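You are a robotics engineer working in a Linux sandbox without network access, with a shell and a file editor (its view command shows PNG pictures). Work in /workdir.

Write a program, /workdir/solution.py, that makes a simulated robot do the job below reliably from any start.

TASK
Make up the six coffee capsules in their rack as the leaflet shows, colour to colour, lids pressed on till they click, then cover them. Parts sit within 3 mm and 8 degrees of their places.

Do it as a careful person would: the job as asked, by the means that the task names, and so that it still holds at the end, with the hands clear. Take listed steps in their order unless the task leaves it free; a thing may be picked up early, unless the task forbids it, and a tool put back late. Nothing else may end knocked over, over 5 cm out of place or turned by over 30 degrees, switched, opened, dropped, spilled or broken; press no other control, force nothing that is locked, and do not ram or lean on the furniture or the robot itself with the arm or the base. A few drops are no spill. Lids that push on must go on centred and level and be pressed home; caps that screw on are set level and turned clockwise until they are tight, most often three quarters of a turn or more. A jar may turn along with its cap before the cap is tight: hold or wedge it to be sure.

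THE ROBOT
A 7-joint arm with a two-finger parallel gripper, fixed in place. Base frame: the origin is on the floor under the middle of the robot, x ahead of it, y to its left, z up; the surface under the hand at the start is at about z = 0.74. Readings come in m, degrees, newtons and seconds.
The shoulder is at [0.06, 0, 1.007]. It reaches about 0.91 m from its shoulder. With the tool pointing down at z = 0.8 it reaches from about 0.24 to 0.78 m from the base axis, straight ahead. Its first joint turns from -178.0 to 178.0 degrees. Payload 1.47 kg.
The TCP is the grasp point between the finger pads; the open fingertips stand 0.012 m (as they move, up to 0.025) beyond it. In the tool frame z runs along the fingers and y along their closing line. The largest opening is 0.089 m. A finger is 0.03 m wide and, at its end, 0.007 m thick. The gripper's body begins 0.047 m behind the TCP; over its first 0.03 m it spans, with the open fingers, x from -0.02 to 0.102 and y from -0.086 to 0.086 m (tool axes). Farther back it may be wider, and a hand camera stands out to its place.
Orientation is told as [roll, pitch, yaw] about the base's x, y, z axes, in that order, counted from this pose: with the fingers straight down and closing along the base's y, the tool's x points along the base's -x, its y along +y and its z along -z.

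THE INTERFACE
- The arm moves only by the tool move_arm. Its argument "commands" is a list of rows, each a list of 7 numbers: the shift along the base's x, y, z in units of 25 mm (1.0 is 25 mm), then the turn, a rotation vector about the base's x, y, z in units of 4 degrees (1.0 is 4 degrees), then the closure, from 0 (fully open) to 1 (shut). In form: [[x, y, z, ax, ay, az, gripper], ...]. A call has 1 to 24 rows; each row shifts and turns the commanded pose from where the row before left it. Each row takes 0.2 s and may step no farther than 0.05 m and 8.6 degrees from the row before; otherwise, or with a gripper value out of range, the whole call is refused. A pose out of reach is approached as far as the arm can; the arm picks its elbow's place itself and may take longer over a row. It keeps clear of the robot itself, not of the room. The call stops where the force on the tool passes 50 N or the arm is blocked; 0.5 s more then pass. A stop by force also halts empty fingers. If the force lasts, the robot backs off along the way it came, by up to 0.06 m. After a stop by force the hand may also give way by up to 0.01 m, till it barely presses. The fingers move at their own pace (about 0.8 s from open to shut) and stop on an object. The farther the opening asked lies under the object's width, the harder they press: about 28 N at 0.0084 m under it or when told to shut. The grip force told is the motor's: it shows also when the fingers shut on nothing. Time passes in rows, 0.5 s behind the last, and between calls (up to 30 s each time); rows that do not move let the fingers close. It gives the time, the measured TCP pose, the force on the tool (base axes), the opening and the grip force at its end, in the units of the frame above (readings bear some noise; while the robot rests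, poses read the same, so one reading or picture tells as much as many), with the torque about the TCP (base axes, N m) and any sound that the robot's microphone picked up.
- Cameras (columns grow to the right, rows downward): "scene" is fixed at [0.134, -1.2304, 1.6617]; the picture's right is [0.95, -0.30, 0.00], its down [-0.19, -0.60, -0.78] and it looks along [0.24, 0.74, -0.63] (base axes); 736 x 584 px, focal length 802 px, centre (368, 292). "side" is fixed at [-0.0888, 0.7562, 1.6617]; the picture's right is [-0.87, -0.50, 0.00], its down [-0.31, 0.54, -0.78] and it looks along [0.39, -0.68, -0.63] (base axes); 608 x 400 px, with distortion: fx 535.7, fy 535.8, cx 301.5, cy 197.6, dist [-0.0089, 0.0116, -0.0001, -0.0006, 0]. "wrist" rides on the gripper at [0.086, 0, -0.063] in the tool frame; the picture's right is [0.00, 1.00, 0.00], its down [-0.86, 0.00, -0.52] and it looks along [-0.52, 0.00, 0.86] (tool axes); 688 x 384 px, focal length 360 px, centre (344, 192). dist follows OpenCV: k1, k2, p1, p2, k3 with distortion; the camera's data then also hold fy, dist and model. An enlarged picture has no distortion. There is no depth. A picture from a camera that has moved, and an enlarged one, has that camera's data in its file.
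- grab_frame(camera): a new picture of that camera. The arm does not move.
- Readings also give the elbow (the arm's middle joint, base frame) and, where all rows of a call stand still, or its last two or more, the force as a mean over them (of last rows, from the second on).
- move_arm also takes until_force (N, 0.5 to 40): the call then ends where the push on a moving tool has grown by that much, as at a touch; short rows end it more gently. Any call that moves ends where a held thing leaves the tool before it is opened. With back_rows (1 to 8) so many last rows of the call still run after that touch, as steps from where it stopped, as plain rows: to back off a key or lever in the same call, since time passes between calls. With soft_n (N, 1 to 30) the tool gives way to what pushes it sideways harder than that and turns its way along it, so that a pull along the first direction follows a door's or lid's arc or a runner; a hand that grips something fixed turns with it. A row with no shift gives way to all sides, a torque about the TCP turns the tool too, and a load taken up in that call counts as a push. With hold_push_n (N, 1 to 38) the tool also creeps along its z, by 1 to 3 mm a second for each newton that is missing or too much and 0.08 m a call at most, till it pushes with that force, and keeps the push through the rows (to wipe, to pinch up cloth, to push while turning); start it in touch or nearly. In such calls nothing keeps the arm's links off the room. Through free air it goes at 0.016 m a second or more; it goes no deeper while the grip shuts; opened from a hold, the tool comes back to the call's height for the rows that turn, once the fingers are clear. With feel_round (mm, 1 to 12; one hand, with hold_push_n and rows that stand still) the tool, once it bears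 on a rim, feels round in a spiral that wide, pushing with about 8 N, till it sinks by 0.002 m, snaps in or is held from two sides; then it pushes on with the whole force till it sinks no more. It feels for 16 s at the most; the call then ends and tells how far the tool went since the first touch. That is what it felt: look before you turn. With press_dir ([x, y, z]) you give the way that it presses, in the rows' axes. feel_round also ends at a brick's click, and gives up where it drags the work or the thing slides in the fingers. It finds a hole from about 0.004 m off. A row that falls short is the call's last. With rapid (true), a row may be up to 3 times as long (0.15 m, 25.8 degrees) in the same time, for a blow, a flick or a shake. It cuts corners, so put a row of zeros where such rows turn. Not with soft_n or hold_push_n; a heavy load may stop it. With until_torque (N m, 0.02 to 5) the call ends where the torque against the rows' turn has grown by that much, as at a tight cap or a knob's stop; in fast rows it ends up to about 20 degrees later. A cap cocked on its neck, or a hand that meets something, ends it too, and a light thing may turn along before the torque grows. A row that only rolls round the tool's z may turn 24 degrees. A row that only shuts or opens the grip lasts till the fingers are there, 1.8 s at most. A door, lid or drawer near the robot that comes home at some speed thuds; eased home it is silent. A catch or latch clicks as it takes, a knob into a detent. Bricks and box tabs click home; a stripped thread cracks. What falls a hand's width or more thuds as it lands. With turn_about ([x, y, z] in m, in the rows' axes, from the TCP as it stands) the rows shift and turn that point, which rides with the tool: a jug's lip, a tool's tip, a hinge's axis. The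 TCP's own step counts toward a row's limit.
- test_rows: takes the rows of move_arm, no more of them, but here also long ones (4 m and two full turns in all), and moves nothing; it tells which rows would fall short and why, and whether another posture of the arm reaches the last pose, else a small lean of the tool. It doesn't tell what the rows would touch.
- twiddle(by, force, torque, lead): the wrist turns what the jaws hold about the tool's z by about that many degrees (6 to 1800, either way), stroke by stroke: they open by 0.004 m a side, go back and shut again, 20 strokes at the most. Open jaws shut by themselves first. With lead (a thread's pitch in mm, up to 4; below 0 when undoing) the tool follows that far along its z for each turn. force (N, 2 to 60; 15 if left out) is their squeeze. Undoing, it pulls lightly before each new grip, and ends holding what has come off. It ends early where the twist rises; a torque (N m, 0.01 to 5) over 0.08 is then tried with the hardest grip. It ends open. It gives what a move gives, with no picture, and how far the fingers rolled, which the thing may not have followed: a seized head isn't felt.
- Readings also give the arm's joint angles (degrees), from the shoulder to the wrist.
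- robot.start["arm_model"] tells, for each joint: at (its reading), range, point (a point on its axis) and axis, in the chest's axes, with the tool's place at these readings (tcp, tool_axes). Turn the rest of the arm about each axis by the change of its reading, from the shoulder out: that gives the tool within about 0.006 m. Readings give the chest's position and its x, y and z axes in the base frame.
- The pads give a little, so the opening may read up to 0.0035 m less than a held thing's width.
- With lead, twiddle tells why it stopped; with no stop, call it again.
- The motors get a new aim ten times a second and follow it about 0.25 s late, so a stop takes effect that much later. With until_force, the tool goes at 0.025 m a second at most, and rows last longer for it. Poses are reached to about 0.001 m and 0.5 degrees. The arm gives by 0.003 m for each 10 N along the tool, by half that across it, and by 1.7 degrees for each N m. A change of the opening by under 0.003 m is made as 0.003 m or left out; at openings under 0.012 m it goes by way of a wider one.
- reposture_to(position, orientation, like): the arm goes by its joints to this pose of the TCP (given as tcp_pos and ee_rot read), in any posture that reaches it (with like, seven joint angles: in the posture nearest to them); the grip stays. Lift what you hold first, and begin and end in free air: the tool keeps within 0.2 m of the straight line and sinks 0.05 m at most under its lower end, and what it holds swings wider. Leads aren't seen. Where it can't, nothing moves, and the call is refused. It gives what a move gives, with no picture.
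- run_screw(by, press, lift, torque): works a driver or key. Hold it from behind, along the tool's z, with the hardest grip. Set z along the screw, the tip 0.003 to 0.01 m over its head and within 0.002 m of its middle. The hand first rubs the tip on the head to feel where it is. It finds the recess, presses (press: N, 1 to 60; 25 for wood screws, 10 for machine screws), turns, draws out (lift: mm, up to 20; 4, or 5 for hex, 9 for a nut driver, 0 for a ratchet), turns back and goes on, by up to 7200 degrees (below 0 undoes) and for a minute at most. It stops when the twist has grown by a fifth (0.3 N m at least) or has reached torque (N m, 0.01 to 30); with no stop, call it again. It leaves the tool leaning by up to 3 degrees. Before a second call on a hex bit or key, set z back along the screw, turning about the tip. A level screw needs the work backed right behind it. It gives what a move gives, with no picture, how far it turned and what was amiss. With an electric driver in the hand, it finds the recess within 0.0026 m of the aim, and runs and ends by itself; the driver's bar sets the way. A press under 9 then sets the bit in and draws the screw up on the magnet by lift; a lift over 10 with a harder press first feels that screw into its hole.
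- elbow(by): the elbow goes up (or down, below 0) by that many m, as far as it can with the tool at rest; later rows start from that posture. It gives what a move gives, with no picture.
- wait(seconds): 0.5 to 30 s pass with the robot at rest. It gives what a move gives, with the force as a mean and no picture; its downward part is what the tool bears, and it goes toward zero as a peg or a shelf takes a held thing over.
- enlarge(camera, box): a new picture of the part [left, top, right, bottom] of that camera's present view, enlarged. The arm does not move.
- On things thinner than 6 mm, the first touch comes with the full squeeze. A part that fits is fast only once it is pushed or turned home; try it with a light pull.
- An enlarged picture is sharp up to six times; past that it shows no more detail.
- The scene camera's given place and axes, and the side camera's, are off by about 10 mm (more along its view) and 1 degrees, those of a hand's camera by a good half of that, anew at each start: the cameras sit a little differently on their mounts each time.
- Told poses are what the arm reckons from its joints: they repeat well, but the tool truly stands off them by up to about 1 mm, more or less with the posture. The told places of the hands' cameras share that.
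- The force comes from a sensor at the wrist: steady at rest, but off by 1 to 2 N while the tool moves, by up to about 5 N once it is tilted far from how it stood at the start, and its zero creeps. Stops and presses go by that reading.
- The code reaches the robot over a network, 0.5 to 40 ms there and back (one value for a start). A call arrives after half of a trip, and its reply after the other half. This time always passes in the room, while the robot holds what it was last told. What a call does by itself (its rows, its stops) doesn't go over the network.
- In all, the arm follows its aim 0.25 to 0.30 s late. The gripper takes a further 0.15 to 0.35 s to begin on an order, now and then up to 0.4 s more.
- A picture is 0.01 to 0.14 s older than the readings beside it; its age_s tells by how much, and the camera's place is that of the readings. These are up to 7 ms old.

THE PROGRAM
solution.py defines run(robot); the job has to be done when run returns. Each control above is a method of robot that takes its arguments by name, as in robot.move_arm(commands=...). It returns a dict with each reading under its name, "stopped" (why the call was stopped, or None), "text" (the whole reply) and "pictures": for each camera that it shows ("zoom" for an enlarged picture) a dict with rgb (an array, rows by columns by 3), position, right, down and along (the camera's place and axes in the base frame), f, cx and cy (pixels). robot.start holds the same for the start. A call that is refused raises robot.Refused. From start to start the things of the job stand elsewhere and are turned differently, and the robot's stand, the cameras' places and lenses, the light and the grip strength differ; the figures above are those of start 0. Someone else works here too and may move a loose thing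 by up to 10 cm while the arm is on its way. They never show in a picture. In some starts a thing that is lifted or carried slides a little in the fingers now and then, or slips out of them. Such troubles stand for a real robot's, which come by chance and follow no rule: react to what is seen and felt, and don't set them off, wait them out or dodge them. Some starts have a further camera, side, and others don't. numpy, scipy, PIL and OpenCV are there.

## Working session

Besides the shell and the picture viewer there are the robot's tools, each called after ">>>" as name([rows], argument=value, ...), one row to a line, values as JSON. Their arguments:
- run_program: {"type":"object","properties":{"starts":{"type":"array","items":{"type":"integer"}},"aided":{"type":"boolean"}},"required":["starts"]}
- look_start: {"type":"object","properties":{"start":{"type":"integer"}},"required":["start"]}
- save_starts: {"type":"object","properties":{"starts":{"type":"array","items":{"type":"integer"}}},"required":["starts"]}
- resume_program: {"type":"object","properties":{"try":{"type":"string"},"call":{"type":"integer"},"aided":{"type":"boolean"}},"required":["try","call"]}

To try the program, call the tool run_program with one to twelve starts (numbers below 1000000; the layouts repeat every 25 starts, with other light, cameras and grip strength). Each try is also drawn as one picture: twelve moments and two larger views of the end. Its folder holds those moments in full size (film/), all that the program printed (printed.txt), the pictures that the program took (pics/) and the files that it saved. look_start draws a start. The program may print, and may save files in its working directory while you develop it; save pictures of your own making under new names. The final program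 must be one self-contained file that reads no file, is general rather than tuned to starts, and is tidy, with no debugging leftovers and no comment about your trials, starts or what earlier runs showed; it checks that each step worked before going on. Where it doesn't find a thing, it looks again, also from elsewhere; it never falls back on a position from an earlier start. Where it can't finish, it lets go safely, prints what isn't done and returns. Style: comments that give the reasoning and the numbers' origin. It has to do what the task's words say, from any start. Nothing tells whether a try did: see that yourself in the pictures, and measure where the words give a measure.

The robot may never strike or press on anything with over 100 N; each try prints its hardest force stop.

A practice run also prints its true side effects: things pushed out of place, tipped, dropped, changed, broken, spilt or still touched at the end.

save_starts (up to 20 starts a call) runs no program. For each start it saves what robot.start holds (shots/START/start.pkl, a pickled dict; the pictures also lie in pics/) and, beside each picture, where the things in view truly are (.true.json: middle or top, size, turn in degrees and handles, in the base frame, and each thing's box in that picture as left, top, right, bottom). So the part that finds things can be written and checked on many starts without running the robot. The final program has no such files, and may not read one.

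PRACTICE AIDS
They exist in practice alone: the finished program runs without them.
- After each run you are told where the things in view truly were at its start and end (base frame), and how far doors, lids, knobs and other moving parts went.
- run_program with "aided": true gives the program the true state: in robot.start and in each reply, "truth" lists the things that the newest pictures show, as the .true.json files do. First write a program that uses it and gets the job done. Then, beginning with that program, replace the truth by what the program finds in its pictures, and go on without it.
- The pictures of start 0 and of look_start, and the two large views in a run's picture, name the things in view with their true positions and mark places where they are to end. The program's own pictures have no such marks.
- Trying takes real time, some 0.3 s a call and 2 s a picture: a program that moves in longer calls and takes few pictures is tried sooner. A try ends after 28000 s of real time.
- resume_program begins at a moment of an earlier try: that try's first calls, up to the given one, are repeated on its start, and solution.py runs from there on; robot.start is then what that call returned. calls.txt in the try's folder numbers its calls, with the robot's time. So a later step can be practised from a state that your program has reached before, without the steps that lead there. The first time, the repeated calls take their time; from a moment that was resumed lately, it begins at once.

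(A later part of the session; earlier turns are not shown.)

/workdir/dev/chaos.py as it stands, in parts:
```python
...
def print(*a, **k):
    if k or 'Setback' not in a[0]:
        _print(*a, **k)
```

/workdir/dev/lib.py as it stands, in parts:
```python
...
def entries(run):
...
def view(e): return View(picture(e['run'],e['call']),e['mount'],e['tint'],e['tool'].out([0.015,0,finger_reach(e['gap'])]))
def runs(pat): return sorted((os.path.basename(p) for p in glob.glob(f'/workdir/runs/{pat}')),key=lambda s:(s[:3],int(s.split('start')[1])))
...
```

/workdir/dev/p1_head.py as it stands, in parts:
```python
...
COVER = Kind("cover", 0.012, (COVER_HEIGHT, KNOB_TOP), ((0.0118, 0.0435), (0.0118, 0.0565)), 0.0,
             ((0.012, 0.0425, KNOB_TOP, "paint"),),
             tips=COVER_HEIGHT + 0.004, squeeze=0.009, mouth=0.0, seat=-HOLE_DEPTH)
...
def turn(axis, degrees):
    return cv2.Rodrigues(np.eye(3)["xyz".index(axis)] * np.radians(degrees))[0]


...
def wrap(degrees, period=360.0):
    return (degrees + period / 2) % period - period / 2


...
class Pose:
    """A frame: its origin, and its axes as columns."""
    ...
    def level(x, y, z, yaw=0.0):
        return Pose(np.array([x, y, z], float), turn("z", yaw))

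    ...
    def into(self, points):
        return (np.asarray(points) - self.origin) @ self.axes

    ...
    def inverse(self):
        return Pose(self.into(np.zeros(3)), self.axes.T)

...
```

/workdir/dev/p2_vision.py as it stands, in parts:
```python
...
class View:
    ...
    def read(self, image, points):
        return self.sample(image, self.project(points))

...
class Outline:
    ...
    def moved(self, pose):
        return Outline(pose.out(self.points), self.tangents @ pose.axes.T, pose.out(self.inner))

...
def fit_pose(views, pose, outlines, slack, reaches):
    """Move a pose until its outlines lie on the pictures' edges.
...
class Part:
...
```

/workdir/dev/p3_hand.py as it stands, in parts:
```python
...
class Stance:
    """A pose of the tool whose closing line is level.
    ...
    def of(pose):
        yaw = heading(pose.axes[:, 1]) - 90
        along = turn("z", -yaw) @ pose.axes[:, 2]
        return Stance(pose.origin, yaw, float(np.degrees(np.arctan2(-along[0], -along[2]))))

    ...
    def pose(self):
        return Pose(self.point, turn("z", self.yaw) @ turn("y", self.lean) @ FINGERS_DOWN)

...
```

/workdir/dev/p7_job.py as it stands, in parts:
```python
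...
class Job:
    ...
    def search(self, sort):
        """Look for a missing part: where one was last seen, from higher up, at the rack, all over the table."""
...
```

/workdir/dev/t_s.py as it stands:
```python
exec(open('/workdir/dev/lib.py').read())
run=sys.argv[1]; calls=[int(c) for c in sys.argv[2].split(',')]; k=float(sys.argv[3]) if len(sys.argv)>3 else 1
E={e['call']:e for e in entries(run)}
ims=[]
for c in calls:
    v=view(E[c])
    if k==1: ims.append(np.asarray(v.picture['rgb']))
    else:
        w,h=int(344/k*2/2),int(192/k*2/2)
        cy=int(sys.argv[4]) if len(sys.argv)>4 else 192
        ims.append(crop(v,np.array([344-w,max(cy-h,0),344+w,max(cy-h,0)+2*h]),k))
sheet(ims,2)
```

>>> run_program(starts=[175,176,177,178,179,180,181,182,183,184,185,186], aided=true)

```text
start 175: the program ran to its end; ended at 574 s after 464 calls; force stops 0; side effects: none; picture: runs/033_start175/film.png
truly, at the start (base frame, m): red capsule cup middle [0.425, 0.173, 0.753], turned 86.0 degrees; red coffee pad middle [0.322, 0.054, 0.749], turned 12.0 degrees; red capsule cup middle [0.569, -0.007, 0.753], turned 32.0 degrees; red coffee pad middle [0.628, 0.064, 0.749], turned -147.0 degrees; gold capsule cup middle [0.438, 0.031, 0.753], turned -86.0 degrees; gold coffee pad middle [0.227, -0.245, 0.749], turned 164.0 degrees; gold capsule cup middle [0.287, -0.09, 0.753], turned -67.0 degrees; gold coffee pad middle [0.356, 0.109, 0.749], turned -95.0 degrees; teal capsule cup middle [0.503, 0.159, 0.753], turned -46.0 degrees; teal coffee pad middle [0.397, 0.275, 0.749], turned -163.0 degrees; teal capsule cup middle [0.593, -0.192, 0.753], turned 50.0 degrees; teal coffee pad middle [0.377, -0.012, 0.749], turned -59.0 degrees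; clear cover middle [0.536, -0.569, 0.769], turned 87.0 degrees; red capsule lid middle [0.431, -0.394, 0.745], turned 23.0 degrees; red capsule lid middle [0.306, -0.398, 0.745], turned 90.0 degrees; gold capsule lid middle [0.308, -0.487, 0.745], turned -178.0 degrees
truly, at the end (base frame, m): red capsule cup middle [0.476, -0.133, 0.763], turned 55.0 degrees; red coffee pad middle [0.477, -0.134, 0.763], turned -34.0 degrees; red capsule cup middle [0.415, -0.134, 0.763], turned 13.0 degrees; red coffee pad middle [0.416, -0.134, 0.763], turned -171.0 degrees; gold capsule cup middle [0.415, -0.2, 0.763], turned -120.0 degrees; gold coffee pad middle [0.474, -0.199, 0.763], turned -171.0 degrees; gold capsule cup middle [0.475, -0.2, 0.763], turned -71.0 degrees; gold coffee pad middle [0.415, -0.2, 0.763], turned -144.0 degrees; teal capsule cup middle [0.475, -0.265, 0.763], turned -99.0 degrees; teal coffee pad middle [0.417, -0.267, 0.763], turned 122.0 degrees; teal capsule cup middle [0.416, -0.267, 0.763], turned 37.0 degrees; teal coffee pad middle [0.475, -0.265, 0.763], turned -93.0 degrees; clear cover middle [0.446, -0.199, 0.779], turned 90.0 degrees; red capsule lid middle [0.415, -0.134, 0.775], turned 49.0 degrees; red capsule lid middle [0.476, -0.133, 0.775], turned 126.0 degrees; gold capsule lid middle [0.475, -0.2, 0.775], turned -141.0 degrees
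Setback: the red cup has left the fingers.
Setback: the fingers missed the red pad.
Done: six cups, pads and clicked lids are in the rack, under the cover.

start 176: the program ran to its end; ended at 525 s after 417 calls; force stops 0; side effects: none; picture: runs/033_start176/film.png
truly, at the start (base frame, m): red capsule cup middle [0.36, 0.279, 0.753], turned 36.0 degrees; red coffee pad middle [0.463, 0.367, 0.749], turned 4.0 degrees; red capsule cup middle [0.565, 0.23, 0.753], turned 74.0 degrees; red coffee pad middle [0.274, -0.027, 0.749], turned 11.0 degrees; gold capsule cup middle [0.423, 0.155, 0.753], turned 134.0 degrees; gold coffee pad middle [0.326, 0.425, 0.749], turned 52.0 degrees; gold capsule cup middle [0.321, 0.196, 0.753], turned 31.0 degrees; gold coffee pad middle [0.527, 0.175, 0.749], turned -168.0 degrees; teal capsule cup middle [0.514, 0.369, 0.753], turned -106.0 degrees; teal coffee pad middle [0.294, 0.077, 0.749], turned 153.0 degrees; teal capsule cup middle [0.25, 0.22, 0.753], turned 59.0 degrees; teal coffee pad middle [0.565, -0.036, 0.749], turned 67.0 degrees; clear cover middle [0.536, -0.284, 0.769], turned 179.0 degrees; red capsule lid middle [0.394, -0.451, 0.745], turned 83.0 degrees; red capsule lid middle [0.305, -0.113, 0.745], turned -89.0 degrees; gold capsule lid middle [0.375, -0.311, 0.745], turned 89.0 degrees
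truly, at the end (base frame, m): red capsule cup middle [0.476, 0.016, 0.763], turned -3.0 degrees; red coffee pad middle [0.416, 0.016, 0.763], turned -33.0 degrees; red capsule cup middle [0.416, 0.017, 0.763], turned 50.0 degrees; red coffee pad middle [0.476, 0.016, 0.763], turned 20.0 degrees; gold capsule cup middle [0.416, -0.05, 0.763], turned 102.0 degrees; gold coffee pad middle [0.416, -0.049, 0.763], turned -19.0 degrees; gold capsule cup middle [0.474, -0.049, 0.763], turned -12.0 degrees; gold coffee pad middle [0.474, -0.05, 0.763], turned 162.0 degrees; teal capsule cup middle [0.416, -0.116, 0.763], turned -163.0 degrees; teal coffee pad middle [0.476, -0.116, 0.763], turned 126.0 degrees; teal capsule cup middle [0.476, -0.116, 0.763], turned 0.0 degrees; teal coffee pad middle [0.416, -0.117, 0.763], turned 56.0 degrees; clear cover middle [0.445, -0.049, 0.779], turned -90.0 degrees; red capsule lid middle [0.416, 0.017, 0.775], turned 139.0 degrees; red capsule lid middle [0.476, 0.016, 0.775], turned -62.0 degrees; gold capsule lid middle [0.474, -0.049, 0.775], turned 117.0 degrees
Done: six cups, pads and clicked lids are in the rack, under the cover.

start 177: the program ran to its end; ended at 549 s after 443 calls; force stops 0; side effects: none; picture: runs/033_start177/film.png
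truly, at the start (base frame, m): red capsule cup middle [0.319, -0.065, 0.753], turned -180.0 degrees; red coffee pad middle [0.303, 0.218, 0.749], turned 61.0 degrees; red capsule cup middle [0.506, 0.156, 0.753], turned 82.0 degrees; red coffee pad middle [0.672, 0.203, 0.749], turned 9.0 degrees; gold capsule cup middle [0.453, 0.038, 0.753], turned 166.0 degrees; gold coffee pad middle [0.474, -0.357, 0.749], turned -16.0 degrees; gold capsule cup middle [0.487, 0.22, 0.753], turned 5.0 degrees; gold coffee pad middle [0.582, 0.15, 0.749], turned 97.0 degrees; teal capsule cup middle [0.553, 0.057, 0.753], turned -69.0 degrees; teal coffee pad middle [0.376, 0.0, 0.749], turned -125.0 degrees; teal capsule cup middle [0.509, -0.011, 0.753], turned 98.0 degrees; teal coffee pad middle [0.37, -0.179, 0.749], turned -139.0 degrees; clear cover middle [0.7, -0.476, 0.769], turned 76.0 degrees; red capsule lid middle [0.354, -0.545, 0.745], turned 161.0 degrees; red capsule lid middle [0.349, -0.398, 0.745], turned -133.0 degrees; gold capsule lid middle [0.399, -0.634, 0.745], turned 93.0 degrees
truly, at the end (base frame, m): red capsule cup middle [0.525, -0.134, 0.763], turned 178.0 degrees; red coffee pad middle [0.525, -0.134, 0.763], turned 1.0 degrees; red capsule cup middle [0.466, -0.135, 0.763], turned 47.0 degrees; red coffee pad middle [0.466, -0.136, 0.763], turned -28.0 degrees; gold capsule cup middle [0.525, -0.2, 0.763], turned 138.0 degrees; gold coffee pad middle [0.466, -0.202, 0.763], turned 0.0 degrees; gold capsule cup middle [0.466, -0.201, 0.763], turned -48.0 degrees; gold coffee pad middle [0.524, -0.2, 0.763], turned 56.0 degrees; teal capsule cup middle [0.466, -0.267, 0.763], turned -106.0 degrees; teal coffee pad middle [0.526, -0.266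, 0.763], turned -152.0 degrees; teal capsule cup middle [0.526, -0.267, 0.763], turned 71.0 degrees; teal coffee pad middle [0.467, -0.267, 0.763], turned -156.0 degrees; clear cover middle [0.496, -0.199, 0.779], turned 90.0 degrees; red capsule lid middle [0.466, -0.135, 0.775], turned -156.0 degrees; red capsule lid middle [0.525, -0.134, 0.775], turned -95.0 degrees; gold capsule lid middle [0.466, -0.201, 0.775], turned 128.0 degrees
Done: six cups, pads and clicked lids are in the rack, under the cover.

start 178: the program ran to its end; ended at 562 s after 455 calls; force stops 0; side effects: none; picture: runs/033_start178/film.png
truly, at the start (base frame, m): red capsule cup middle [0.562, 0.318, 0.753], turned -134.0 degrees; red coffee pad middle [0.354, 0.283, 0.749], turned 160.0 degrees; red capsule cup middle [0.412, -0.03, 0.753], turned 23.0 degrees; red coffee pad middle [0.596, -0.147, 0.749], turned 32.0 degrees; gold capsule cup middle [0.357, 0.03, 0.753], turned -14.0 degrees; gold coffee pad middle [0.458, 0.314, 0.749], turned -147.0 degrees; gold capsule cup middle [0.475, 0.204, 0.753], turned -136.0 degrees; gold coffee pad middle [0.648, 0.236, 0.749], turned 112.0 degrees; teal capsule cup middle [0.655, 0.41, 0.753], turned 163.0 degrees; teal coffee pad middle [0.459, 0.401, 0.749], turned 147.0 degrees; teal capsule cup middle [0.407, 0.31, 0.753], turned -10.0 degrees; teal coffee pad middle [0.381, 0.138, 0.749], turned 152.0 degrees; clear cover middle [0.753, -0.283, 0.769], turned 125.0 degrees; red capsule lid middle [0.534, -0.17, 0.745], turned -144.0 degrees; red capsule lid middle [0.415, -0.105, 0.745], turned -81.0 degrees; gold capsule lid middle [0.437, -0.171, 0.745], turned -117.0 degrees
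truly, at the end (base frame, m): red capsule cup middle [0.514, 0.067, 0.763], turned -160.0 degrees; red coffee pad middle [0.575, 0.066, 0.763], turned 124.0 degrees; red capsule cup middle [0.576, 0.067, 0.763], turned 34.0 degrees; red coffee pad middle [0.514, 0.066, 0.763], turned 44.0 degrees; gold capsule cup middle [0.575, 0.0, 0.763], turned -19.0 degrees; gold coffee pad middle [0.574, 0.001, 0.763], turned 171.0 degrees; gold capsule cup middle [0.514, 0.0, 0.763], turned -163.0 degrees; gold coffee pad middle [0.515, -0.001, 0.763], turned 56.0 degrees; teal capsule cup middle [0.516, -0.066, 0.763], turned 120.0 degrees; teal coffee pad middle [0.517, -0.065, 0.763], turned 93.0 degrees; teal capsule cup middle [0.575, -0.065, 0.763], turned -59.0 degrees; teal coffee pad middle [0.575, -0.065, 0.763], turned 118.0 degrees; clear cover middle [0.545, 0.0, 0.779], turned 90.0 degrees; red capsule lid middle [0.514, 0.067, 0.775], turned -117.0 degrees; red capsule lid middle [0.576, 0.067, 0.775], turned -57.0 degrees; gold capsule lid middle [0.575, 0.0, 0.775], turned -92.0 degrees
Setback: the fingers missed the teal cup.
Done: six cups, pads and clicked lids are in the rack, under the cover.

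start 179: the program ran to its end; ended at 600 s after 481 calls; force stops 0; side effects: none; picture: runs/033_start179/film.png
truly, at the start (base frame, m): red capsule cup middle [0.138, 0.628, 0.753], turned 31.0 degrees; red coffee pad middle [0.495, 0.677, 0.749], turned -121.0 degrees; red capsule cup middle [0.435, 0.545, 0.753], turned 123.0 degrees; red coffee pad middle [0.356, 0.578, 0.749], turned -137.0 degrees; gold capsule cup middle [0.281, 0.426, 0.753], turned 115.0 degrees; gold coffee pad middle [0.255, 0.372, 0.749], turned -145.0 degrees; gold capsule cup middle [0.334, 0.696, 0.753], turned -113.0 degrees; gold coffee pad middle [0.541, 0.523, 0.749], turned -154.0 degrees; teal capsule cup middle [0.316, 0.326, 0.753], turned 95.0 degrees; teal coffee pad middle [0.202, 0.426, 0.749], turned -39.0 degrees; teal capsule cup middle [0.206, 0.61, 0.753], turned -53.0 degrees; teal coffee pad middle [0.247, 0.475, 0.749], turned 76.0 degrees; clear cover middle [0.812, 0.272, 0.769], turned -52.0 degrees; red capsule lid middle [0.64, 0.074, 0.745], turned -157.0 degrees; red capsule lid middle [0.484, 0.124, 0.745], turned -23.0 degrees; gold capsule lid middle [0.709, 0.141, 0.745], turned -87.0 degrees
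truly, at the end (base frame, m): red capsule cup middle [0.501, 0.453, 0.763], turned -6.0 degrees; red coffee pad middle [0.459, 0.41, 0.763], turned -58.0 degrees; red capsule cup middle [0.459, 0.411, 0.763], turned 114.0 degrees; red coffee pad middle [0.502, 0.453, 0.763], turned -153.0 degrees; gold capsule cup middle [0.548, 0.407, 0.763], turned 91.0 degrees; gold coffee pad middle [0.548, 0.406, 0.763], turned -170.0 degrees; gold capsule cup middle [0.505, 0.364, 0.763], turned -145.0 degrees; gold coffee pad middle [0.504, 0.363, 0.763], turned -165.0 degrees; teal capsule cup middle [0.595, 0.361, 0.763], turned 77.0 degrees; teal coffee pad middle [0.594, 0.36, 0.763], turned -76.0 degrees; teal capsule cup middle [0.552, 0.317, 0.763], turned -100.0 degrees; teal coffee pad middle [0.552, 0.318, 0.763], turned 46.0 degrees; clear cover middle [0.528, 0.385, 0.779], turned -45.0 degrees; red capsule lid middle [0.459, 0.411, 0.775], turned -118.0 degrees; red capsule lid middle [0.501, 0.453, 0.775], turned 6.0 degrees; gold capsule lid middle [0.505, 0.364, 0.775], turned -61.0 degrees
Done: six cups, pads and clicked lids are in the rack, under the cover.

start 180: the program ran to its end; ended at 573 s after 446 calls; force stops 0; side effects: none; picture: runs/033_start180/film.png
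truly, at the start (base frame, m): red capsule cup middle [0.461, 0.46, 0.753], turned -146.0 degrees; red coffee pad middle [0.19, 0.725, 0.749], turned -129.0 degrees; red capsule cup middle [0.154, 0.505, 0.753], turned -76.0 degrees; red coffee pad middle [0.149, 0.681, 0.749], turned -111.0 degrees; gold capsule cup middle [0.164, 0.418, 0.753], turned 92.0 degrees; gold coffee pad middle [0.024, 0.545, 0.749], turned -32.0 degrees; gold capsule cup middle [0.178, 0.62, 0.753], turned 101.0 degrees; gold coffee pad middle [0.203, 0.473, 0.749], turned -175.0 degrees; teal capsule cup middle [0.247, 0.409, 0.753], turned -24.0 degrees; teal coffee pad middle [0.08, 0.493, 0.749], turned 8.0 degrees; teal capsule cup middle [0.051, 0.6, 0.753], turned 137.0 degrees; teal coffee pad middle [0.258, 0.523, 0.749], turned 54.0 degrees; clear cover middle [0.74, 0.095, 0.769], turned -108.0 degrees; red capsule lid middle [0.586, 0.287, 0.745], turned -72.0 degrees; red capsule lid middle [0.321, 0.228, 0.745], turned 22.0 degrees; gold capsule lid middle [0.447, 0.147, 0.745], turned 20.0 degrees
truly, at the end (base frame, m): red capsule cup middle [0.353, 0.377, 0.763], turned -143.0 degrees; red coffee pad middle [0.354, 0.377, 0.763], turned -163.0 degrees; red capsule cup middle [0.395, 0.418, 0.763], turned -105.0 degrees; red coffee pad middle [0.395, 0.418, 0.763], turned -141.0 degrees; gold capsule cup middle [0.441, 0.371, 0.763], turned 59.0 degrees; gold coffee pad middle [0.399, 0.329, 0.763], turned -83.0 degrees; gold capsule cup middle [0.399, 0.329, 0.763], turned 63.0 degrees; gold coffee pad middle [0.441, 0.371, 0.763], turned 155.0 degrees; teal capsule cup middle [0.488, 0.324, 0.763], turned -53.0 degrees; teal coffee pad middle [0.489, 0.324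, 0.763], turned -41.0 degrees; teal capsule cup middle [0.446, 0.282, 0.763], turned 83.0 degrees; teal coffee pad middle [0.446, 0.282, 0.763], turned 32.0 degrees; clear cover middle [0.42, 0.35, 0.779], turned -45.0 degrees; red capsule lid middle [0.353, 0.377, 0.775], turned -50.0 degrees; red capsule lid middle [0.395, 0.418, 0.775], turned 38.0 degrees; gold capsule lid middle [0.441, 0.371, 0.775], turned 43.0 degrees
Done: six cups, pads and clicked lids are in the rack, under the cover.

start 181: the program ran to its end; ended at 650 s after 510 calls; force stops 0; side effects: none; picture: runs/033_start181/film.png
truly, at the start (base frame, m): red capsule cup middle [0.224, 0.351, 0.753], turned -98.0 degrees; red coffee pad middle [0.352, 0.509, 0.749], turned 33.0 degrees; red capsule cup middle [0.302, 0.568, 0.753], turned -15.0 degrees; red coffee pad middle [0.106, 0.466, 0.749], turned -171.0 degrees; gold capsule cup middle [0.35, 0.8, 0.753], turned 33.0 degrees; gold coffee pad middle [0.263, 0.466, 0.749], turned -19.0 degrees; gold capsule cup middle [0.08, 0.716, 0.753], turned -103.0 degrees; gold coffee pad middle [0.256, 0.402, 0.749], turned -51.0 degrees; teal capsule cup middle [0.321, 0.249, 0.753], turned 10.0 degrees; teal coffee pad middle [0.115, 0.597, 0.749], turned 156.0 degrees; teal capsule cup middle [0.279, 0.667, 0.753], turned 74.0 degrees; teal coffee pad middle [0.252, 0.726, 0.749], turned 132.0 degrees; clear cover middle [0.616, 0.25, 0.769], turned -137.0 degrees; red capsule lid middle [0.412, 0.233, 0.745], turned 14.0 degrees; red capsule lid middle [0.773, 0.15, 0.745], turned -37.0 degrees; gold capsule lid middle [0.492, 0.121, 0.745], turned 125.0 degrees
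truly, at the end (base frame, m): red capsule cup middle [0.43, 0.453, 0.763], turned -112.0 degrees; red coffee pad middle [0.388, 0.41, 0.763], turned 20.0 degrees; red capsule cup middle [0.388, 0.41, 0.763], turned -32.0 degrees; red coffee pad middle [0.429, 0.453, 0.763], turned 149.0 degrees; gold capsule cup middle [0.435, 0.363, 0.763], turned -36.0 degrees; gold coffee pad middle [0.435, 0.363, 0.763], turned -15.0 degrees; gold capsule cup middle [0.477, 0.406, 0.763], turned -148.0 degrees; gold coffee pad middle [0.477, 0.405, 0.763], turned -70.0 degrees; teal capsule cup middle [0.524, 0.359, 0.763], turned 5.0 degrees; teal coffee pad middle [0.523, 0.36, 0.763], turned 111.0 degrees; teal capsule cup middle [0.482, 0.318, 0.763], turned 39.0 degrees; teal coffee pad middle [0.482, 0.318, 0.763], turned 92.0 degrees; clear cover middle [0.457, 0.385, 0.779], turned -45.0 degrees; red capsule lid middle [0.43, 0.453, 0.775], turned 28.0 degrees; red capsule lid middle [0.388, 0.41, 0.775], turned 2.0 degrees; gold capsule lid middle [0.477, 0.406, 0.775], turned 153.0 degrees
Setback: the arm stopped on its way (stopped in row 5: the held thing left the tool; the commanded pose is now the measured one).
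Done: six cups, pads and clicked lids are in the rack, under the cover.

start 182: the program ran to its end; ended at 668 s after 513 calls; force stops 0; side effects: none; picture: runs/033_start182/film.png
truly, at the start (base frame, m): red capsule cup middle [0.221, 0.372, 0.753], turned 68.0 degrees; red coffee pad middle [0.167, 0.328, 0.749], turned 162.0 degrees; red capsule cup middle [0.235, 0.567, 0.753], turned 77.0 degrees; red coffee pad middle [0.291, 0.537, 0.749], turned 41.0 degrees; gold capsule cup middle [0.37, 0.193, 0.753], turned 9.0 degrees; gold coffee pad middle [0.366, 0.483, 0.749], turned -46.0 degrees; gold capsule cup middle [0.415, 0.673, 0.753], turned 66.0 degrees; gold coffee pad middle [0.475, 0.44, 0.749], turned -33.0 degrees; teal capsule cup middle [0.427, 0.496, 0.753], turned -172.0 degrees; teal coffee pad middle [0.161, 0.472, 0.749], turned -36.0 degrees; teal capsule cup middle [0.099, 0.66, 0.753], turned -78.0 degrees; teal coffee pad middle [0.2, 0.431, 0.749], turned -63.0 degrees; clear cover middle [0.8, 0.187, 0.769], turned 116.0 degrees; red capsule lid middle [0.568, 0.031, 0.745], turned -100.0 degrees; red capsule lid middle [0.273, 0.235, 0.745], turned 176.0 degrees; gold capsule lid middle [0.487, 0.047, 0.745], turned 158.0 degrees
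truly, at the end (base frame, m): red capsule cup middle [0.431, 0.382, 0.763], turned 47.0 degrees; red coffee pad middle [0.431, 0.382, 0.763], turned 94.0 degrees; red capsule cup middle [0.388, 0.339, 0.763], turned 51.0 degrees; red coffee pad middle [0.387, 0.339, 0.763], turned 20.0 degrees; gold capsule cup middle [0.477, 0.335, 0.763], turned 16.0 degrees; gold coffee pad middle [0.476, 0.336, 0.763], turned -66.0 degrees; gold capsule cup middle [0.435, 0.293, 0.763], turned 9.0 degrees; gold coffee pad middle [0.435, 0.293, 0.763], turned -40.0 degrees; teal capsule cup middle [0.524, 0.289, 0.763], turned 166.0 degrees; teal coffee pad middle [0.481, 0.247, 0.763], turned -85.0 degrees; teal capsule cup middle [0.481, 0.247, 0.763], turned -135.0 degrees; teal coffee pad middle [0.524, 0.289, 0.763], turned -117.0 degrees; clear cover middle [0.456, 0.315, 0.779], turned 135.0 degrees; red capsule lid middle [0.388, 0.339, 0.775], turned -57.0 degrees; red capsule lid middle [0.431, 0.382, 0.775], turned 174.0 degrees; gold capsule lid middle [0.477, 0.335, 0.775], turned -170.0 degrees
Setback: the arm stopped on its way (stopped in row 5: the held thing left the tool; the commanded pose is now the measured one).
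Setback: the fingers missed the red pad.
Setback: the arm stopped on its way (stopped in row 4: the held thing left the tool; the commanded pose is now the measured one).
Done: six cups, pads and clicked lids are in the rack, under the cover.

start 183: the program ran to its end; ended at 567 s after 458 calls; force stops 0; side effects: none; picture: runs/033_start183/film.png
truly, at the start (base frame, m): red capsule cup middle [0.392, 0.51, 0.753], turned 54.0 degrees; red coffee pad middle [0.464, 0.573, 0.749], turned -30.0 degrees; red capsule cup middle [0.29, 0.472, 0.753], turned -126.0 degrees; red coffee pad middle [0.302, 0.66, 0.749], turned -57.0 degrees; gold capsule cup middle [0.338, 0.415, 0.753], turned -135.0 degrees; gold coffee pad middle [0.308, 0.372, 0.749], turned -40.0 degrees; gold capsule cup middle [0.31, 0.745, 0.753], turned 110.0 degrees; gold coffee pad middle [0.198, 0.465, 0.749], turned 96.0 degrees; teal capsule cup middle [0.209, 0.687, 0.753], turned 38.0 degrees; teal coffee pad middle [0.258, 0.397, 0.749], turned -51.0 degrees; teal capsule cup middle [0.237, 0.332, 0.753], turned 96.0 degrees; teal coffee pad middle [0.358, 0.614, 0.749], turned -2.0 degrees; clear cover middle [0.67, 0.226, 0.769], turned 52.0 degrees; red capsule lid middle [0.622, 0.017, 0.745], turned -123.0 degrees; red capsule lid middle [0.623, 0.409, 0.745], turned 123.0 degrees; gold capsule lid middle [0.566, 0.124, 0.745], turned 142.0 degrees
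truly, at the end (base frame, m): red capsule cup middle [0.424, 0.375, 0.763], turned 42.0 degrees; red coffee pad middle [0.466, 0.418, 0.763], turned -35.0 degrees; red capsule cup middle [0.466, 0.417, 0.763], turned -144.0 degrees; red coffee pad middle [0.423, 0.375, 0.763], turned -78.0 degrees; gold capsule cup middle [0.512, 0.371, 0.763], turned -143.0 degrees; gold coffee pad middle [0.512, 0.371, 0.763], turned -68.0 degrees; gold capsule cup middle [0.47, 0.328, 0.763], turned 80.0 degrees; gold coffee pad middle [0.47, 0.329, 0.763], turned 63.0 degrees; teal capsule cup middle [0.518, 0.282, 0.763], turned -12.0 degrees; teal coffee pad middle [0.559, 0.325, 0.763], turned -82.0 degrees; teal capsule cup middle [0.559, 0.324, 0.763], turned 67.0 degrees; teal coffee pad middle [0.518, 0.283, 0.763], turned -35.0 degrees; clear cover middle [0.493, 0.35, 0.779], turned 135.0 degrees; red capsule lid middle [0.466, 0.417, 0.775], turned -79.0 degrees; red capsule lid middle [0.424, 0.375, 0.775], turned 133.0 degrees; gold capsule lid middle [0.47, 0.328, 0.775], turned 147.0 degrees
Setback: the fingers missed the gold cup.
Done: six cups, pads and clicked lids are in the rack, under the cover.

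start 184: the program ran to its end; ended at 653 s after 517 calls; force stops 0; side effects: none; picture: runs/033_start184/film.png
truly, at the start (base frame, m): red capsule cup middle [0.387, 0.506, 0.753], turned -23.0 degrees; red coffee pad middle [0.466, 0.365, 0.749], turned -121.0 degrees; red capsule cup middle [0.394, 0.415, 0.753], turned 119.0 degrees; red coffee pad middle [0.592, 0.232, 0.749], turned 173.0 degrees; gold capsule cup middle [0.394, 0.211, 0.753], turned 84.0 degrees; gold coffee pad middle [0.33, -0.034, 0.749], turned 161.0 degrees; gold capsule cup middle [0.364, 0.084, 0.753], turned -139.0 degrees; gold coffee pad middle [0.535, 0.46, 0.749], turned 140.0 degrees; teal capsule cup middle [0.623, 0.094, 0.753], turned 26.0 degrees; teal coffee pad middle [0.618, 0.306, 0.749], turned -140.0 degrees; teal capsule cup middle [0.433, 0.287, 0.753], turned -77.0 degrees; teal coffee pad middle [0.585, 0.393, 0.749], turned -29.0 degrees; clear cover middle [0.67, -0.211, 0.769], turned -84.0 degrees; red capsule lid middle [0.518, -0.225, 0.745], turned 63.0 degrees; red capsule lid middle [0.33, 0.199, 0.745], turned -76.0 degrees; gold capsule lid middle [0.467, -0.148, 0.745], turned 137.0 degrees
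truly, at the end (base frame, m): red capsule cup middle [0.465, 0.116, 0.763], turned -64.0 degrees; red coffee pad middle [0.527, 0.117, 0.763], turned -155.0 degrees; red capsule cup middle [0.526, 0.117, 0.763], turned 82.0 degrees; red coffee pad middle [0.465, 0.116, 0.763], turned 140.0 degrees; gold capsule cup middle [0.465, 0.05, 0.763], turned 58.0 degrees; gold coffee pad middle [0.524, 0.051, 0.763], turned 170.0 degrees; gold capsule cup middle [0.525, 0.05, 0.763], turned -139.0 degrees; gold coffee pad middle [0.466, 0.051, 0.763], turned 107.0 degrees; teal capsule cup middle [0.466, -0.016, 0.763], turned -115.0 degrees; teal coffee pad middle [0.526, -0.016, 0.763], turned 166.0 degrees; teal capsule cup middle [0.525, -0.016, 0.763], turned -115.0 degrees; teal coffee pad middle [0.465, -0.016, 0.763], turned -67.0 degrees; clear cover middle [0.496, 0.05, 0.779], turned -90.0 degrees; red capsule lid middle [0.465, 0.116, 0.775], turned 105.0 degrees; red capsule lid middle [0.526, 0.117, 0.775], turned -98.0 degrees; gold capsule lid middle [0.465, 0.05, 0.775], turned 165.0 degrees
Setback: the fingers missed the gold cup.
Setback: the cover does not go into its place.
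Setback: the cover does not go into its place.
Done: six cups, pads and clicked lids are in the rack, under the cover.

start 185: the program ran to its end; ended at 546 s after 447 calls; force stops 0; side effects: none; picture: runs/033_start185/film.png
truly, at the start (base frame, m): red capsule cup middle [0.571, 0.373, 0.753], turned 31.0 degrees; red coffee pad middle [0.298, 0.279, 0.749], turned -64.0 degrees; red capsule cup middle [0.241, 0.418, 0.753], turned 151.0 degrees; red coffee pad middle [0.062, 0.449, 0.749], turned 91.0 degrees; gold capsule cup middle [0.354, 0.353, 0.753], turned 7.0 degrees; gold coffee pad middle [0.129, 0.389, 0.749], turned -69.0 degrees; gold capsule cup middle [0.263, 0.531, 0.753], turned 102.0 degrees; gold coffee pad middle [0.514, 0.467, 0.749], turned -151.0 degrees; teal capsule cup middle [0.376, 0.521, 0.753], turned -85.0 degrees; teal coffee pad middle [0.163, 0.47, 0.749], turned 162.0 degrees; teal capsule cup middle [0.28, 0.373, 0.753], turned 151.0 degrees; teal coffee pad middle [0.403, 0.589, 0.749], turned 76.0 degrees; clear cover middle [0.81, 0.171, 0.769], turned -59.0 degrees; red capsule lid middle [0.644, 0.29, 0.745], turned -108.0 degrees; red capsule lid middle [0.634, 0.093, 0.745], turned 93.0 degrees; gold capsule lid middle [0.418, 0.082, 0.745], turned -120.0 degrees
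truly, at the end (base frame, m): red capsule cup middle [0.423, 0.305, 0.763], turned 34.0 degrees; red coffee pad middle [0.465, 0.347, 0.763], turned -73.0 degrees; red capsule cup middle [0.466, 0.346, 0.763], turned 124.0 degrees; red coffee pad middle [0.424, 0.304, 0.763], turned 46.0 degrees; gold capsule cup middle [0.514, 0.301, 0.763], turned -8.0 degrees; gold coffee pad middle [0.514, 0.302, 0.763], turned -115.0 degrees; gold capsule cup middle [0.471, 0.258, 0.763], turned 79.0 degrees; gold coffee pad middle [0.471, 0.258, 0.763], turned -137.0 degrees; teal capsule cup middle [0.517, 0.212, 0.763], turned -119.0 degrees; teal coffee pad middle [0.561, 0.253, 0.763], turned 109.0 degrees; teal capsule cup middle [0.56, 0.254, 0.763], turned 91.0 degrees; teal coffee pad middle [0.517, 0.211, 0.763], turned 40.0 degrees; clear cover middle [0.491, 0.278, 0.779], turned -45.0 degrees; red capsule lid middle [0.423, 0.305, 0.775], turned -95.0 degrees; red capsule lid middle [0.466, 0.346, 0.775], turned 110.0 degrees; gold capsule lid middle [0.471, 0.258, 0.775], turned -100.0 degrees
Setback: the gold cup has left the fingers.
Setback: the arm stopped on its way (stopped in row 9: the held thing left the tool; the commanded pose is now the measured one).
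Setback: the arm stopped on its way (stopped in row 13: the held thing left the tool; the commanded pose is now the measured one).
Done: six cups, pads and clicked lids are in the rack, under the cover.

start 186: the program ran to its end; ended at 565 s after 454 calls; force stops 0; side effects: none; picture: runs/033_start186/film.png
truly, at the start (base frame, m): red capsule cup middle [0.47, 0.2, 0.753], turned -46.0 degrees; red coffee pad middle [0.547, 0.226, 0.749], turned -19.0 degrees; red capsule cup middle [0.401, 0.145, 0.753], turned -18.0 degrees; red coffee pad middle [0.371, 0.376, 0.749], turned 33.0 degrees; gold capsule cup middle [0.616, 0.396, 0.753], turned -73.0 degrees; gold coffee pad middle [0.372, -0.112, 0.749], turned 67.0 degrees; gold capsule cup middle [0.358, 0.015, 0.753], turned 146.0 degrees; gold coffee pad middle [0.671, 0.211, 0.749], turned -50.0 degrees; teal capsule cup middle [0.513, 0.509, 0.753], turned 53.0 degrees; teal coffee pad middle [0.607, 0.168, 0.749], turned -1.0 degrees; teal capsule cup middle [0.796, 0.27, 0.753], turned 169.0 degrees; teal coffee pad middle [0.541, 0.386, 0.749], turned -127.0 degrees; clear cover middle [0.638, -0.354, 0.769], turned 113.0 degrees; red capsule lid middle [0.472, -0.192, 0.745], turned -59.0 degrees; red capsule lid middle [0.397, -0.259, 0.745], turned 157.0 degrees; gold capsule lid middle [0.49, -0.3, 0.745], turned -7.0 degrees
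truly, at the end (base frame, m): red capsule cup middle [0.516, 0.067, 0.763], turned -65.0 degrees; red coffee pad middle [0.517, 0.067, 0.763], turned -37.0 degrees; red capsule cup middle [0.576, 0.067, 0.763], turned -35.0 degrees; red coffee pad middle [0.575, 0.067, 0.763], turned -9.0 degrees; gold capsule cup middle [0.516, 0.001, 0.763], turned -124.0 degrees; gold coffee pad middle [0.577, 0.0, 0.763], turned 86.0 degrees; gold capsule cup middle [0.576, 0.0, 0.763], turned 143.0 degrees; gold coffee pad middle [0.515, 0.0, 0.763], turned -71.0 degrees; teal capsule cup middle [0.576, -0.066, 0.763], turned -2.0 degrees; teal coffee pad middle [0.576, -0.066, 0.763], turned -23.0 degrees; teal capsule cup middle [0.514, -0.066, 0.763], turned 142.0 degrees; teal coffee pad middle [0.514, -0.066, 0.763], turned -177.0 degrees; clear cover middle [0.545, 0.0, 0.779], turned 90.0 degrees; red capsule lid middle [0.516, 0.067, 0.775], turned -26.0 degrees; red capsule lid middle [0.576, 0.067, 0.775], turned -170.0 degrees; gold capsule lid middle [0.576, 0.0, 0.775], turned 27.0 degrees
Setback: the arm stopped on its way (stopped in row 4: the held thing left the tool; the commanded pose is now the measured one).
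Setback: the fingers missed the red lid.
Done: six cups, pads and clicked lids are in the rack, under the cover.
```

```bash
cd /workdir/dev; awk '/take cover/{f=1} f' ../runs/033_start184/dev.txt | cut -c1-170 | head -70; grep -h "touch cover\|eased cover" ../runs/03[123]*/dev.txt | grep -v "short -\?[01]\.[0-9] of" | cut -c1-120 | head -30
```

```text
[417] == take cover True
[417]    stance [-19.175, 0.645, 0.805, 180.0, 0.0] cost 0.0 room 0.079
[420] saw cover (1.0, array([ 0.6704, -0.212 ,  0.7864])) mouth 0.0
[420]    stance [-19.149, 0.646, 0.805, 180.0, 0.0] cost 0.0 room 0.079
[424]    truth pick: off [ 0.7 -0.7  0.9] tilt 0
[424] load 0.38 shift [0.5 0.  0. ] yaw 0.2
[425]    stance [6.496, 0.439, 0.873, 148.121, 0.1] cost 0.3 room 0.067
[428]    truth insert: off [0.8 0.  0.9] tilt 0
[428] load 0.27 shift [ 0.   0.  -0.1] yaw 3.0
[431] touch cover short 11.7 of 12.0
[432] eased cover short 11.5 force [0.  0.  4.4] torque [ 0.08 -0.04  0.  ]
[433] eased cover short 11.5 force [-0.2  0.1  4.8] torque [ 0.03 -0.01  0.02]
[437] again cover short 11.6
[438] eased cover short 11.6 force [-0.5  0.1  4.6] torque [0.02 0.   0.01]
[442] again cover short 11.8
[443] eased cover short 11.7 force [-0.2  0.1  4.6] torque [0.08 0.   0.05]
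[447] again cover short 11.7
[447] TROUBLE the cover does not go into its place (tool in rack [ 2.  3. 66.])
[448]    stance [39.344, 0.527, 0.806, 180.001, 0.1] cost 0.8 room 0.145
[454] == search cover
[454]    stance [39.346, 0.533, 0.956, 180.0, 0.0] cost 0.0 room 0.204
[457] == take cover True
[457]    stance [39.389, 0.527, 0.805, 180.0, 0.0] cost 0.0 room 0.144
[460] saw cover (1.0, array([0.4671, 0.334 , 0.7864])) mouth -0.03
[460]    stance [39.368, 0.527, 0.805, 180.0, 0.0] cost 0.0 room 0.144
[464]    truth pick: off [ 0.8 -0.8  0.9] tilt 0
[464] load 0.42 shift [-0.3  0.   0. ] yaw -0.3
[465]    stance [6.663, 0.438, 0.873, 148.931, 0.0] cost 0.3 room 0.066
[467]    truth insert: off [ 1.5 -0.7  0.4] tilt 0
[467] load 0.26 shift [0.  0.  0.3] yaw 3.3
[470] touch cover short 12.3 of 12.0
[471] eased cover short 12.3 force [-0.5 -0.3  4.7] torque [ 0.04 -0.02 -0.06]
[472] eased cover short 12.2 force [-0.1  0.2  4.8] torque [0.18 0.   0.09]
[476] again cover short 12.2
[477] eased cover short 12.2 force [0.  0.1 4.8] torque [ 0.07 -0.03 -0.02]
[481] again cover short 12.2
[482] eased cover short 12.2 force [-0.3 -0.3  4.5] torque [ 0.05 -0.03 -0.01]
[486] again cover short 11.9
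[486] TROUBLE the cover does not go into its place (tool in rack [ 1.  4. 65.])
[487]    stance [-28.48, 0.496, 0.805, 180.0, 0.0] cost 1.0 room 0.143
[493]    stance [6.569, 0.466, 0.981, 180.0, 0.0] cost 0.2 room 0.155
[496] rack 1.00 [0.5 0.  0. ] -0.01
[496] == search cover
[496]    stance [-28.476, 0.504, 0.957, 180.0, 0.0] cost 0.2 room 0.233
[499] == take cover True
[499]    stance [-28.449, 0.496, 0.805, 200.0, 0.0] cost 0.4 room 0.141
[502] saw cover (1.0, array([ 0.4961, -0.2359,  0.7864])) mouth 0.02
[502]    stance [-28.415, 0.496, 0.805, 200.0, 0.0] cost 0.4 room 0.140
[506]    truth pick: off [ 0.2 -0.7  0.9] tilt 0
[506] load 0.51 shift [ 0.4 -0.   0. ] yaw -0.0
[507]    stance [6.551, 0.439, 0.874, 168.854, -0.4] cost 0.2 room 0.067
[509]    truth insert: off [-0.  -0.   1.1] tilt 0
[509] load 0.41 shift [ 0.   0.  -0.7] yaw 0.1
[511] touch cover short -0.3 of 12.0
[515] cover after (1.0, array([ 0.0011, -0.0004,  0.0353]), 0.345107148312664)
[558] touch cover short 11.5 of 12.0
[559] eased cover short -0.2 force [-1.2 -0.5  5.9] torque [ 0.18 -0.01  0.06]
[431] touch cover short 11.7 of 12.0
[432] eased cover short 11.5 force [0.  0.  4.4] torque [ 0.08 -0.04  0.  ]
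[433] eased cover short 11.5 force [-0.2  0.1  4.8] torque [ 0.03 -0.01  0.02]
[438] eased cover short 11.6 force [-0.5  0.1  4.6] torque [0.02 0.   0.01]
[443] eased cover short 11.7 force [-0.2  0.1  4.6] torque [0.08 0.   0.05]
[470] touch cover short 12.3 of 12.0
[471] eased cover short 12.3 force [-0.5 -0.3  4.7] torque [ 0.04 -0.02 -0.06]
[472] eased cover short 12.2 force [-0.1  0.2  4.8] torque [0.18 0.   0.09]
[477] eased cover short 12.2 force [0.  0.1 4.8] torque [ 0.07 -0.03 -0.02]
[482] eased cover short 12.2 force [-0.3 -0.3  4.5] torque [ 0.05 -0.03 -0.01]
[440] touch cover short 7.3 of 12.0
[441] eased cover short 0.5 force [1.7 1.3 2.4] torque [ 0.   -0.1  -0.13]
```

```bash
cd /workdir/dev && python3 - <<'E'
import glob,re
rows=[]
for f in sorted(glob.glob('/workdir/runs/0[23][0-9]*/dev.txt')):
    if int(f.split('/')[3][:3])<28: continue
    L=open(f).read().splitlines(); on=False; cur=[]
    for l in L:
        if '== take' in l: on='cover' in l; cur=[]
        if not on: continue
        m=re.search(r'load ([\d.]+) shift \[(.*)\] yaw (\S+)',l)
        if m: cur.append((float(m[1]),float(m[3]),[float(x) for x in m[2].split()]))
        m=re.search(r'touch cover short (\S+)',l)
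        if m: touch=float(m[1]); rows.append([f.split('/')[3],cur,touch,None])
        m=re.search(r'cover after .*\), (\S+)\)',l)
        if m: rows[-1][3]=round(float(m[1]),1)
print(len(rows))
import numpy as np
A=np.array([[r[1][0][0],r[1][0][1],r[1][1][0],r[1][1][1],r[1][1][2][2],r[2]] for r in rows])
print('percentiles share1 yaw1 share2 yaw2 dz2 short'); print(np.percentile(A,[0,5,25,50,75,95,100],axis=0).round(2))
for r in rows:
    if abs(r[1][1][1])>0.8 or r[2]>2.5 or abs(r[1][0][1])>0.8 or abs(r[1][1][2][2])>1.5: print(r)
E
python3 t_s.py 033_start184 424,428,467,509
```

```text
66
percentiles share1 yaw1 share2 yaw2 dz2 short
[[ 0.17 -1.2   0.11 -2.8  -3.4  -1.2 ]
 [ 0.26 -0.3   0.15 -1.78 -1.12 -0.5 ]
 [ 0.38 -0.1   0.26 -0.2  -0.28 -0.2 ]
 [ 0.49  0.    0.38  0.    0.    0.  ]
 [ 0.53  0.1   0.46  0.1   0.28  0.2 ]
 [ 0.62  0.3   0.55  2.8   0.7   9.93]
 [ 0.72  0.7   0.64  8.9   1.2  12.3 ]]
['028_start57', [(0.41, -1.2, [-0.6, -0.0, 0.0]), (0.46, 1.6, [0.0, 0.0, -0.3])], 0.1, -0.2]
['029_start55', [(0.53, 0.1, [-0.0, 0.0, 0.0]), (0.25, -1.7, [0.0, 0.0, -0.5])], 10.8, 0.7]
['029_start75', [(0.54, 0.2, [-0.3, 0.0, 0.0]), (0.38, -0.4, [0.0, 0.0, 0.2])], 3.0, -0.0]
['031_start105', [(0.38, 0.2, [0.5, -0.0, 0.0]), (0.17, -2.8, [0.0, 0.0, -0.2])], -0.0, -0.5]
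['031_start109', [(0.17, 0.7, [-0.8, 0.0, 0.0]), (0.14, 3.4, [0.0, 0.0, 0.9])], 11.5, 0.5]
['032_start153', [(0.6, 0.2, [-0.5, 0.0, 0.0]), (0.27, 2.2, [0.0, 0.0, -1.3])], 0.1, -0.5]
['032_start155', [(0.4, -0.1, [0.8, 0.0, 0.0]), (0.12, -1.9, [0.0, 0.0, -0.9])], -0.4, -0.1]
['032_start156', [(0.33, 0.0, [-2.2, -0.0, 0.0]), (0.26, 8.9, [0.0, 0.0, 0.0])], -0.4, -0.9]
['033_start180', [(0.38, 0.3, [-0.2, -0.0, 0.0]), (0.12, -1.8, [0.0, 0.0, -1.2])], -0.2, 0.0]
['033_start183', [(0.3, -0.1, [0.9, -0.0, 0.0]), (0.11, -1.6, [0.0, 0.0, -3.4])], -0.3, -0.2]
['033_start184', [(0.38, 0.2, [0.5, 0.0, 0.0]), (0.27, 3.0, [0.0, 0.0, -0.1])], 11.7, None]
['033_start184', [(0.42, -0.3, [-0.3, 0.0, 0.0]), (0.26, 3.3, [0.0, 0.0, 0.3])], 12.3, None]
['033_start185', [(0.61, 0.0, [-0.1, 0.0, 0.0]), (0.21, -2.7, [0.0, 0.0, 0.1])], 7.3, 0.0]
```

View /tmp/a.png

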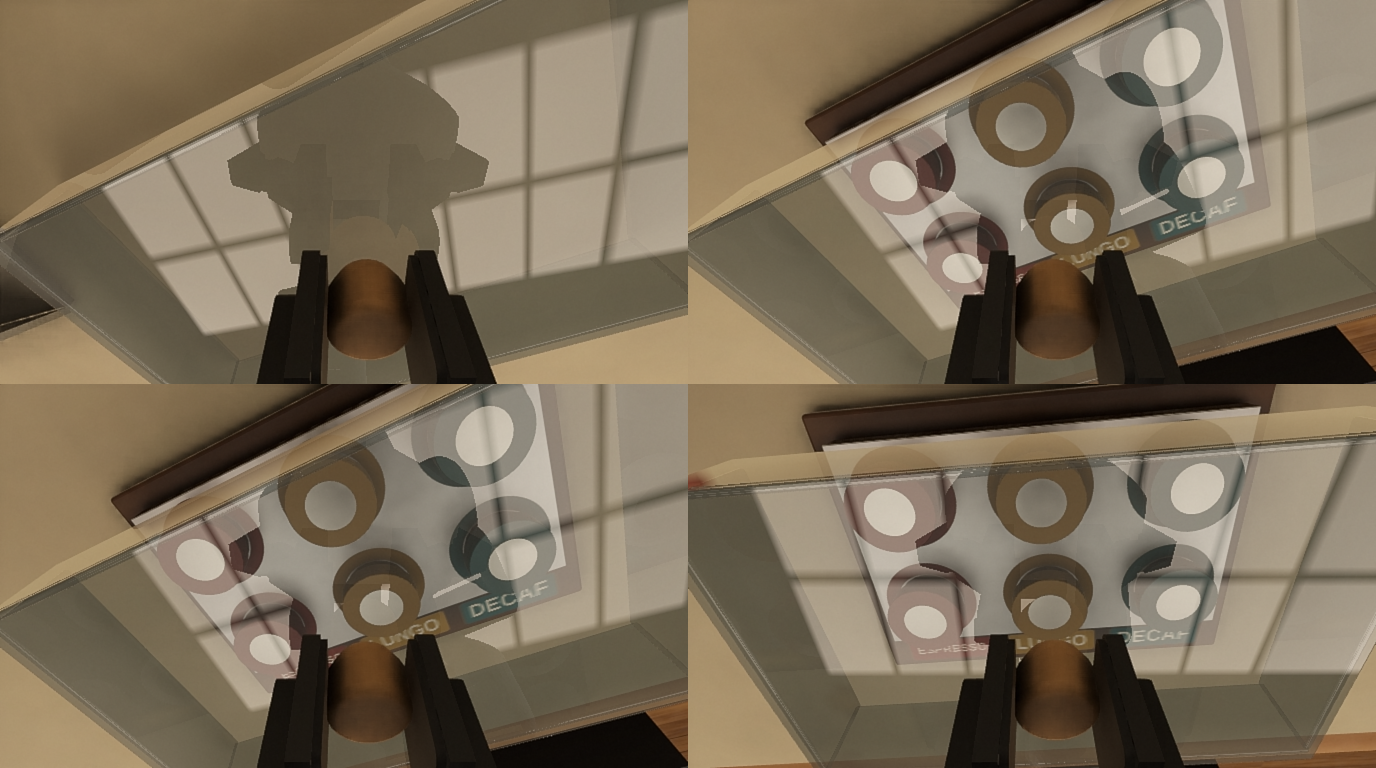

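```bash
cd /workdir/dev && cat > /tmp/q.py <<'E'
exec(open('/workdir/dev/lib.py').read())
from multiprocessing import Pool
def one(run):
    out=[]
    try: E=entries(run)
    except Exception: return out
    for e in E:
        if e['name']!='cover' or e['tag'] not in ('insert','pick'): continue
        v=view(e); load=Part(COVER,'wood',e['held']); before=e['tool']@e['held']
        frame=Pose(before.origin,turn('z',Stance.of(e['tool']).yaw)); turned=frame.inverse()@before
        def outlines(view,pose): return [(i,o.moved(turned)) for i,o in load.outlines(view,pose@turned)]
        side=e['tag']=='pick'
        slack=(0.003*side,0,0.004*(not side),0,0,0.04)
        pw,sw=fit_pose([v],frame,outlines,slack,(0.007,0.005,0.003,0.0015,0.001))
        res=[]
        for y in (0,-3,3,-6,6,-9,9,-12,12):
            p,s=fit_pose([v],frame@Pose.level(0,0,0,y),outlines,slack,(0.003,0.0015,0.001))
            res.append((round(s,2),round(wrap(p.yaw-frame.yaw),1),round(frame.into(p.origin)[2]*1e3,1)))
        t=[t for t in e['truth'] or [] if t['name'].endswith('cover')]
        ty=t and round(wrap(t[0].get('yaw',t[0].get('turn',0))-90-before.yaw,180),1)
        out.append((run,e['call'],e['tag'],ty,(round(sw,2),round(wrap(pw.yaw-frame.yaw),1)),res[0],max(res,key=lambda r:r[0])))
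    return out
with Pool(2) as P: R=sum(P.map(one,runs('02[89]*')+runs('03*')),[])
print([t for t in entries('033_start184')[-1]['truth'] if t['name'].endswith('cover')])
for r in R:
    if r[3]==[] or max(abs(r[3]),abs(r[4][1]),abs(r[5][1]),abs(r[6][1]))>1.1: print(*r)
print(len(R))
E
python3 /tmp/q.py | sed 's/np.float64//g; s/[()]//g'
```

```text
[{'name': 'clear cover', 'centre': [0.496, 0.05, 0.779], 'size': [0.201, 0.125, 0.058], 'yaw': -90.0, 'tilt': 0, 'foot_top_z': [0.75, 0.808]}]
028_start57 442 pick 0.3 0.41, -1.2 0.35, -0.1, 0.0 0.4, -3.0, 0.0
028_start57 445 insert 0.9 0.46, 1.6 0.41, 1.5, -0.3 0.45, 1.7, -0.3
029_start55 473 insert -0.1 0.25, -1.7 0.3, -0.6, -0.3 0.3, -0.6, -0.3
031_start105 477 insert -0.1 0.17, -2.8 0.31, 0.0, -0.0 0.31, 0.0, -0.0
031_start109 556 insert 1.9 0.14, 3.4 0.15, 2.8, 0.8 0.15, 2.8, 0.8
032_start153 606 insert 1.2 0.27, 2.2 0.33, 1.0, -0.6 0.35, 1.0, -0.6
032_start155 467 insert 0.2 0.12, -1.9 0.13, -1.5, -0.4 0.22, 1.1, -0.1
032_start156 479 insert 8.2 0.26, 8.9 0.12, 1.3, -2.3 0.25, 8.9, 0.1
033_start180 438 insert -0.7 0.12, -1.8 0.19, -0.6, 0.3 0.23, -0.6, 0.2
033_start183 450 insert 0.0 0.11, -1.6 0.1, -1.6, -3.4 0.11, -4.4, -3.3
033_start184 428 insert -0.1 0.27, 3.0 0.32, -0.2, -0.0 0.32, -0.2, -0.0
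033_start184 467 insert 0.2 0.26, 3.3 0.35, -0.1, 0.4 0.35, -0.1, 0.4
033_start185 437 insert -1.1 0.21, -2.7 0.09, 0.5, -0.9 0.22, -2.8, 0.1
133
```

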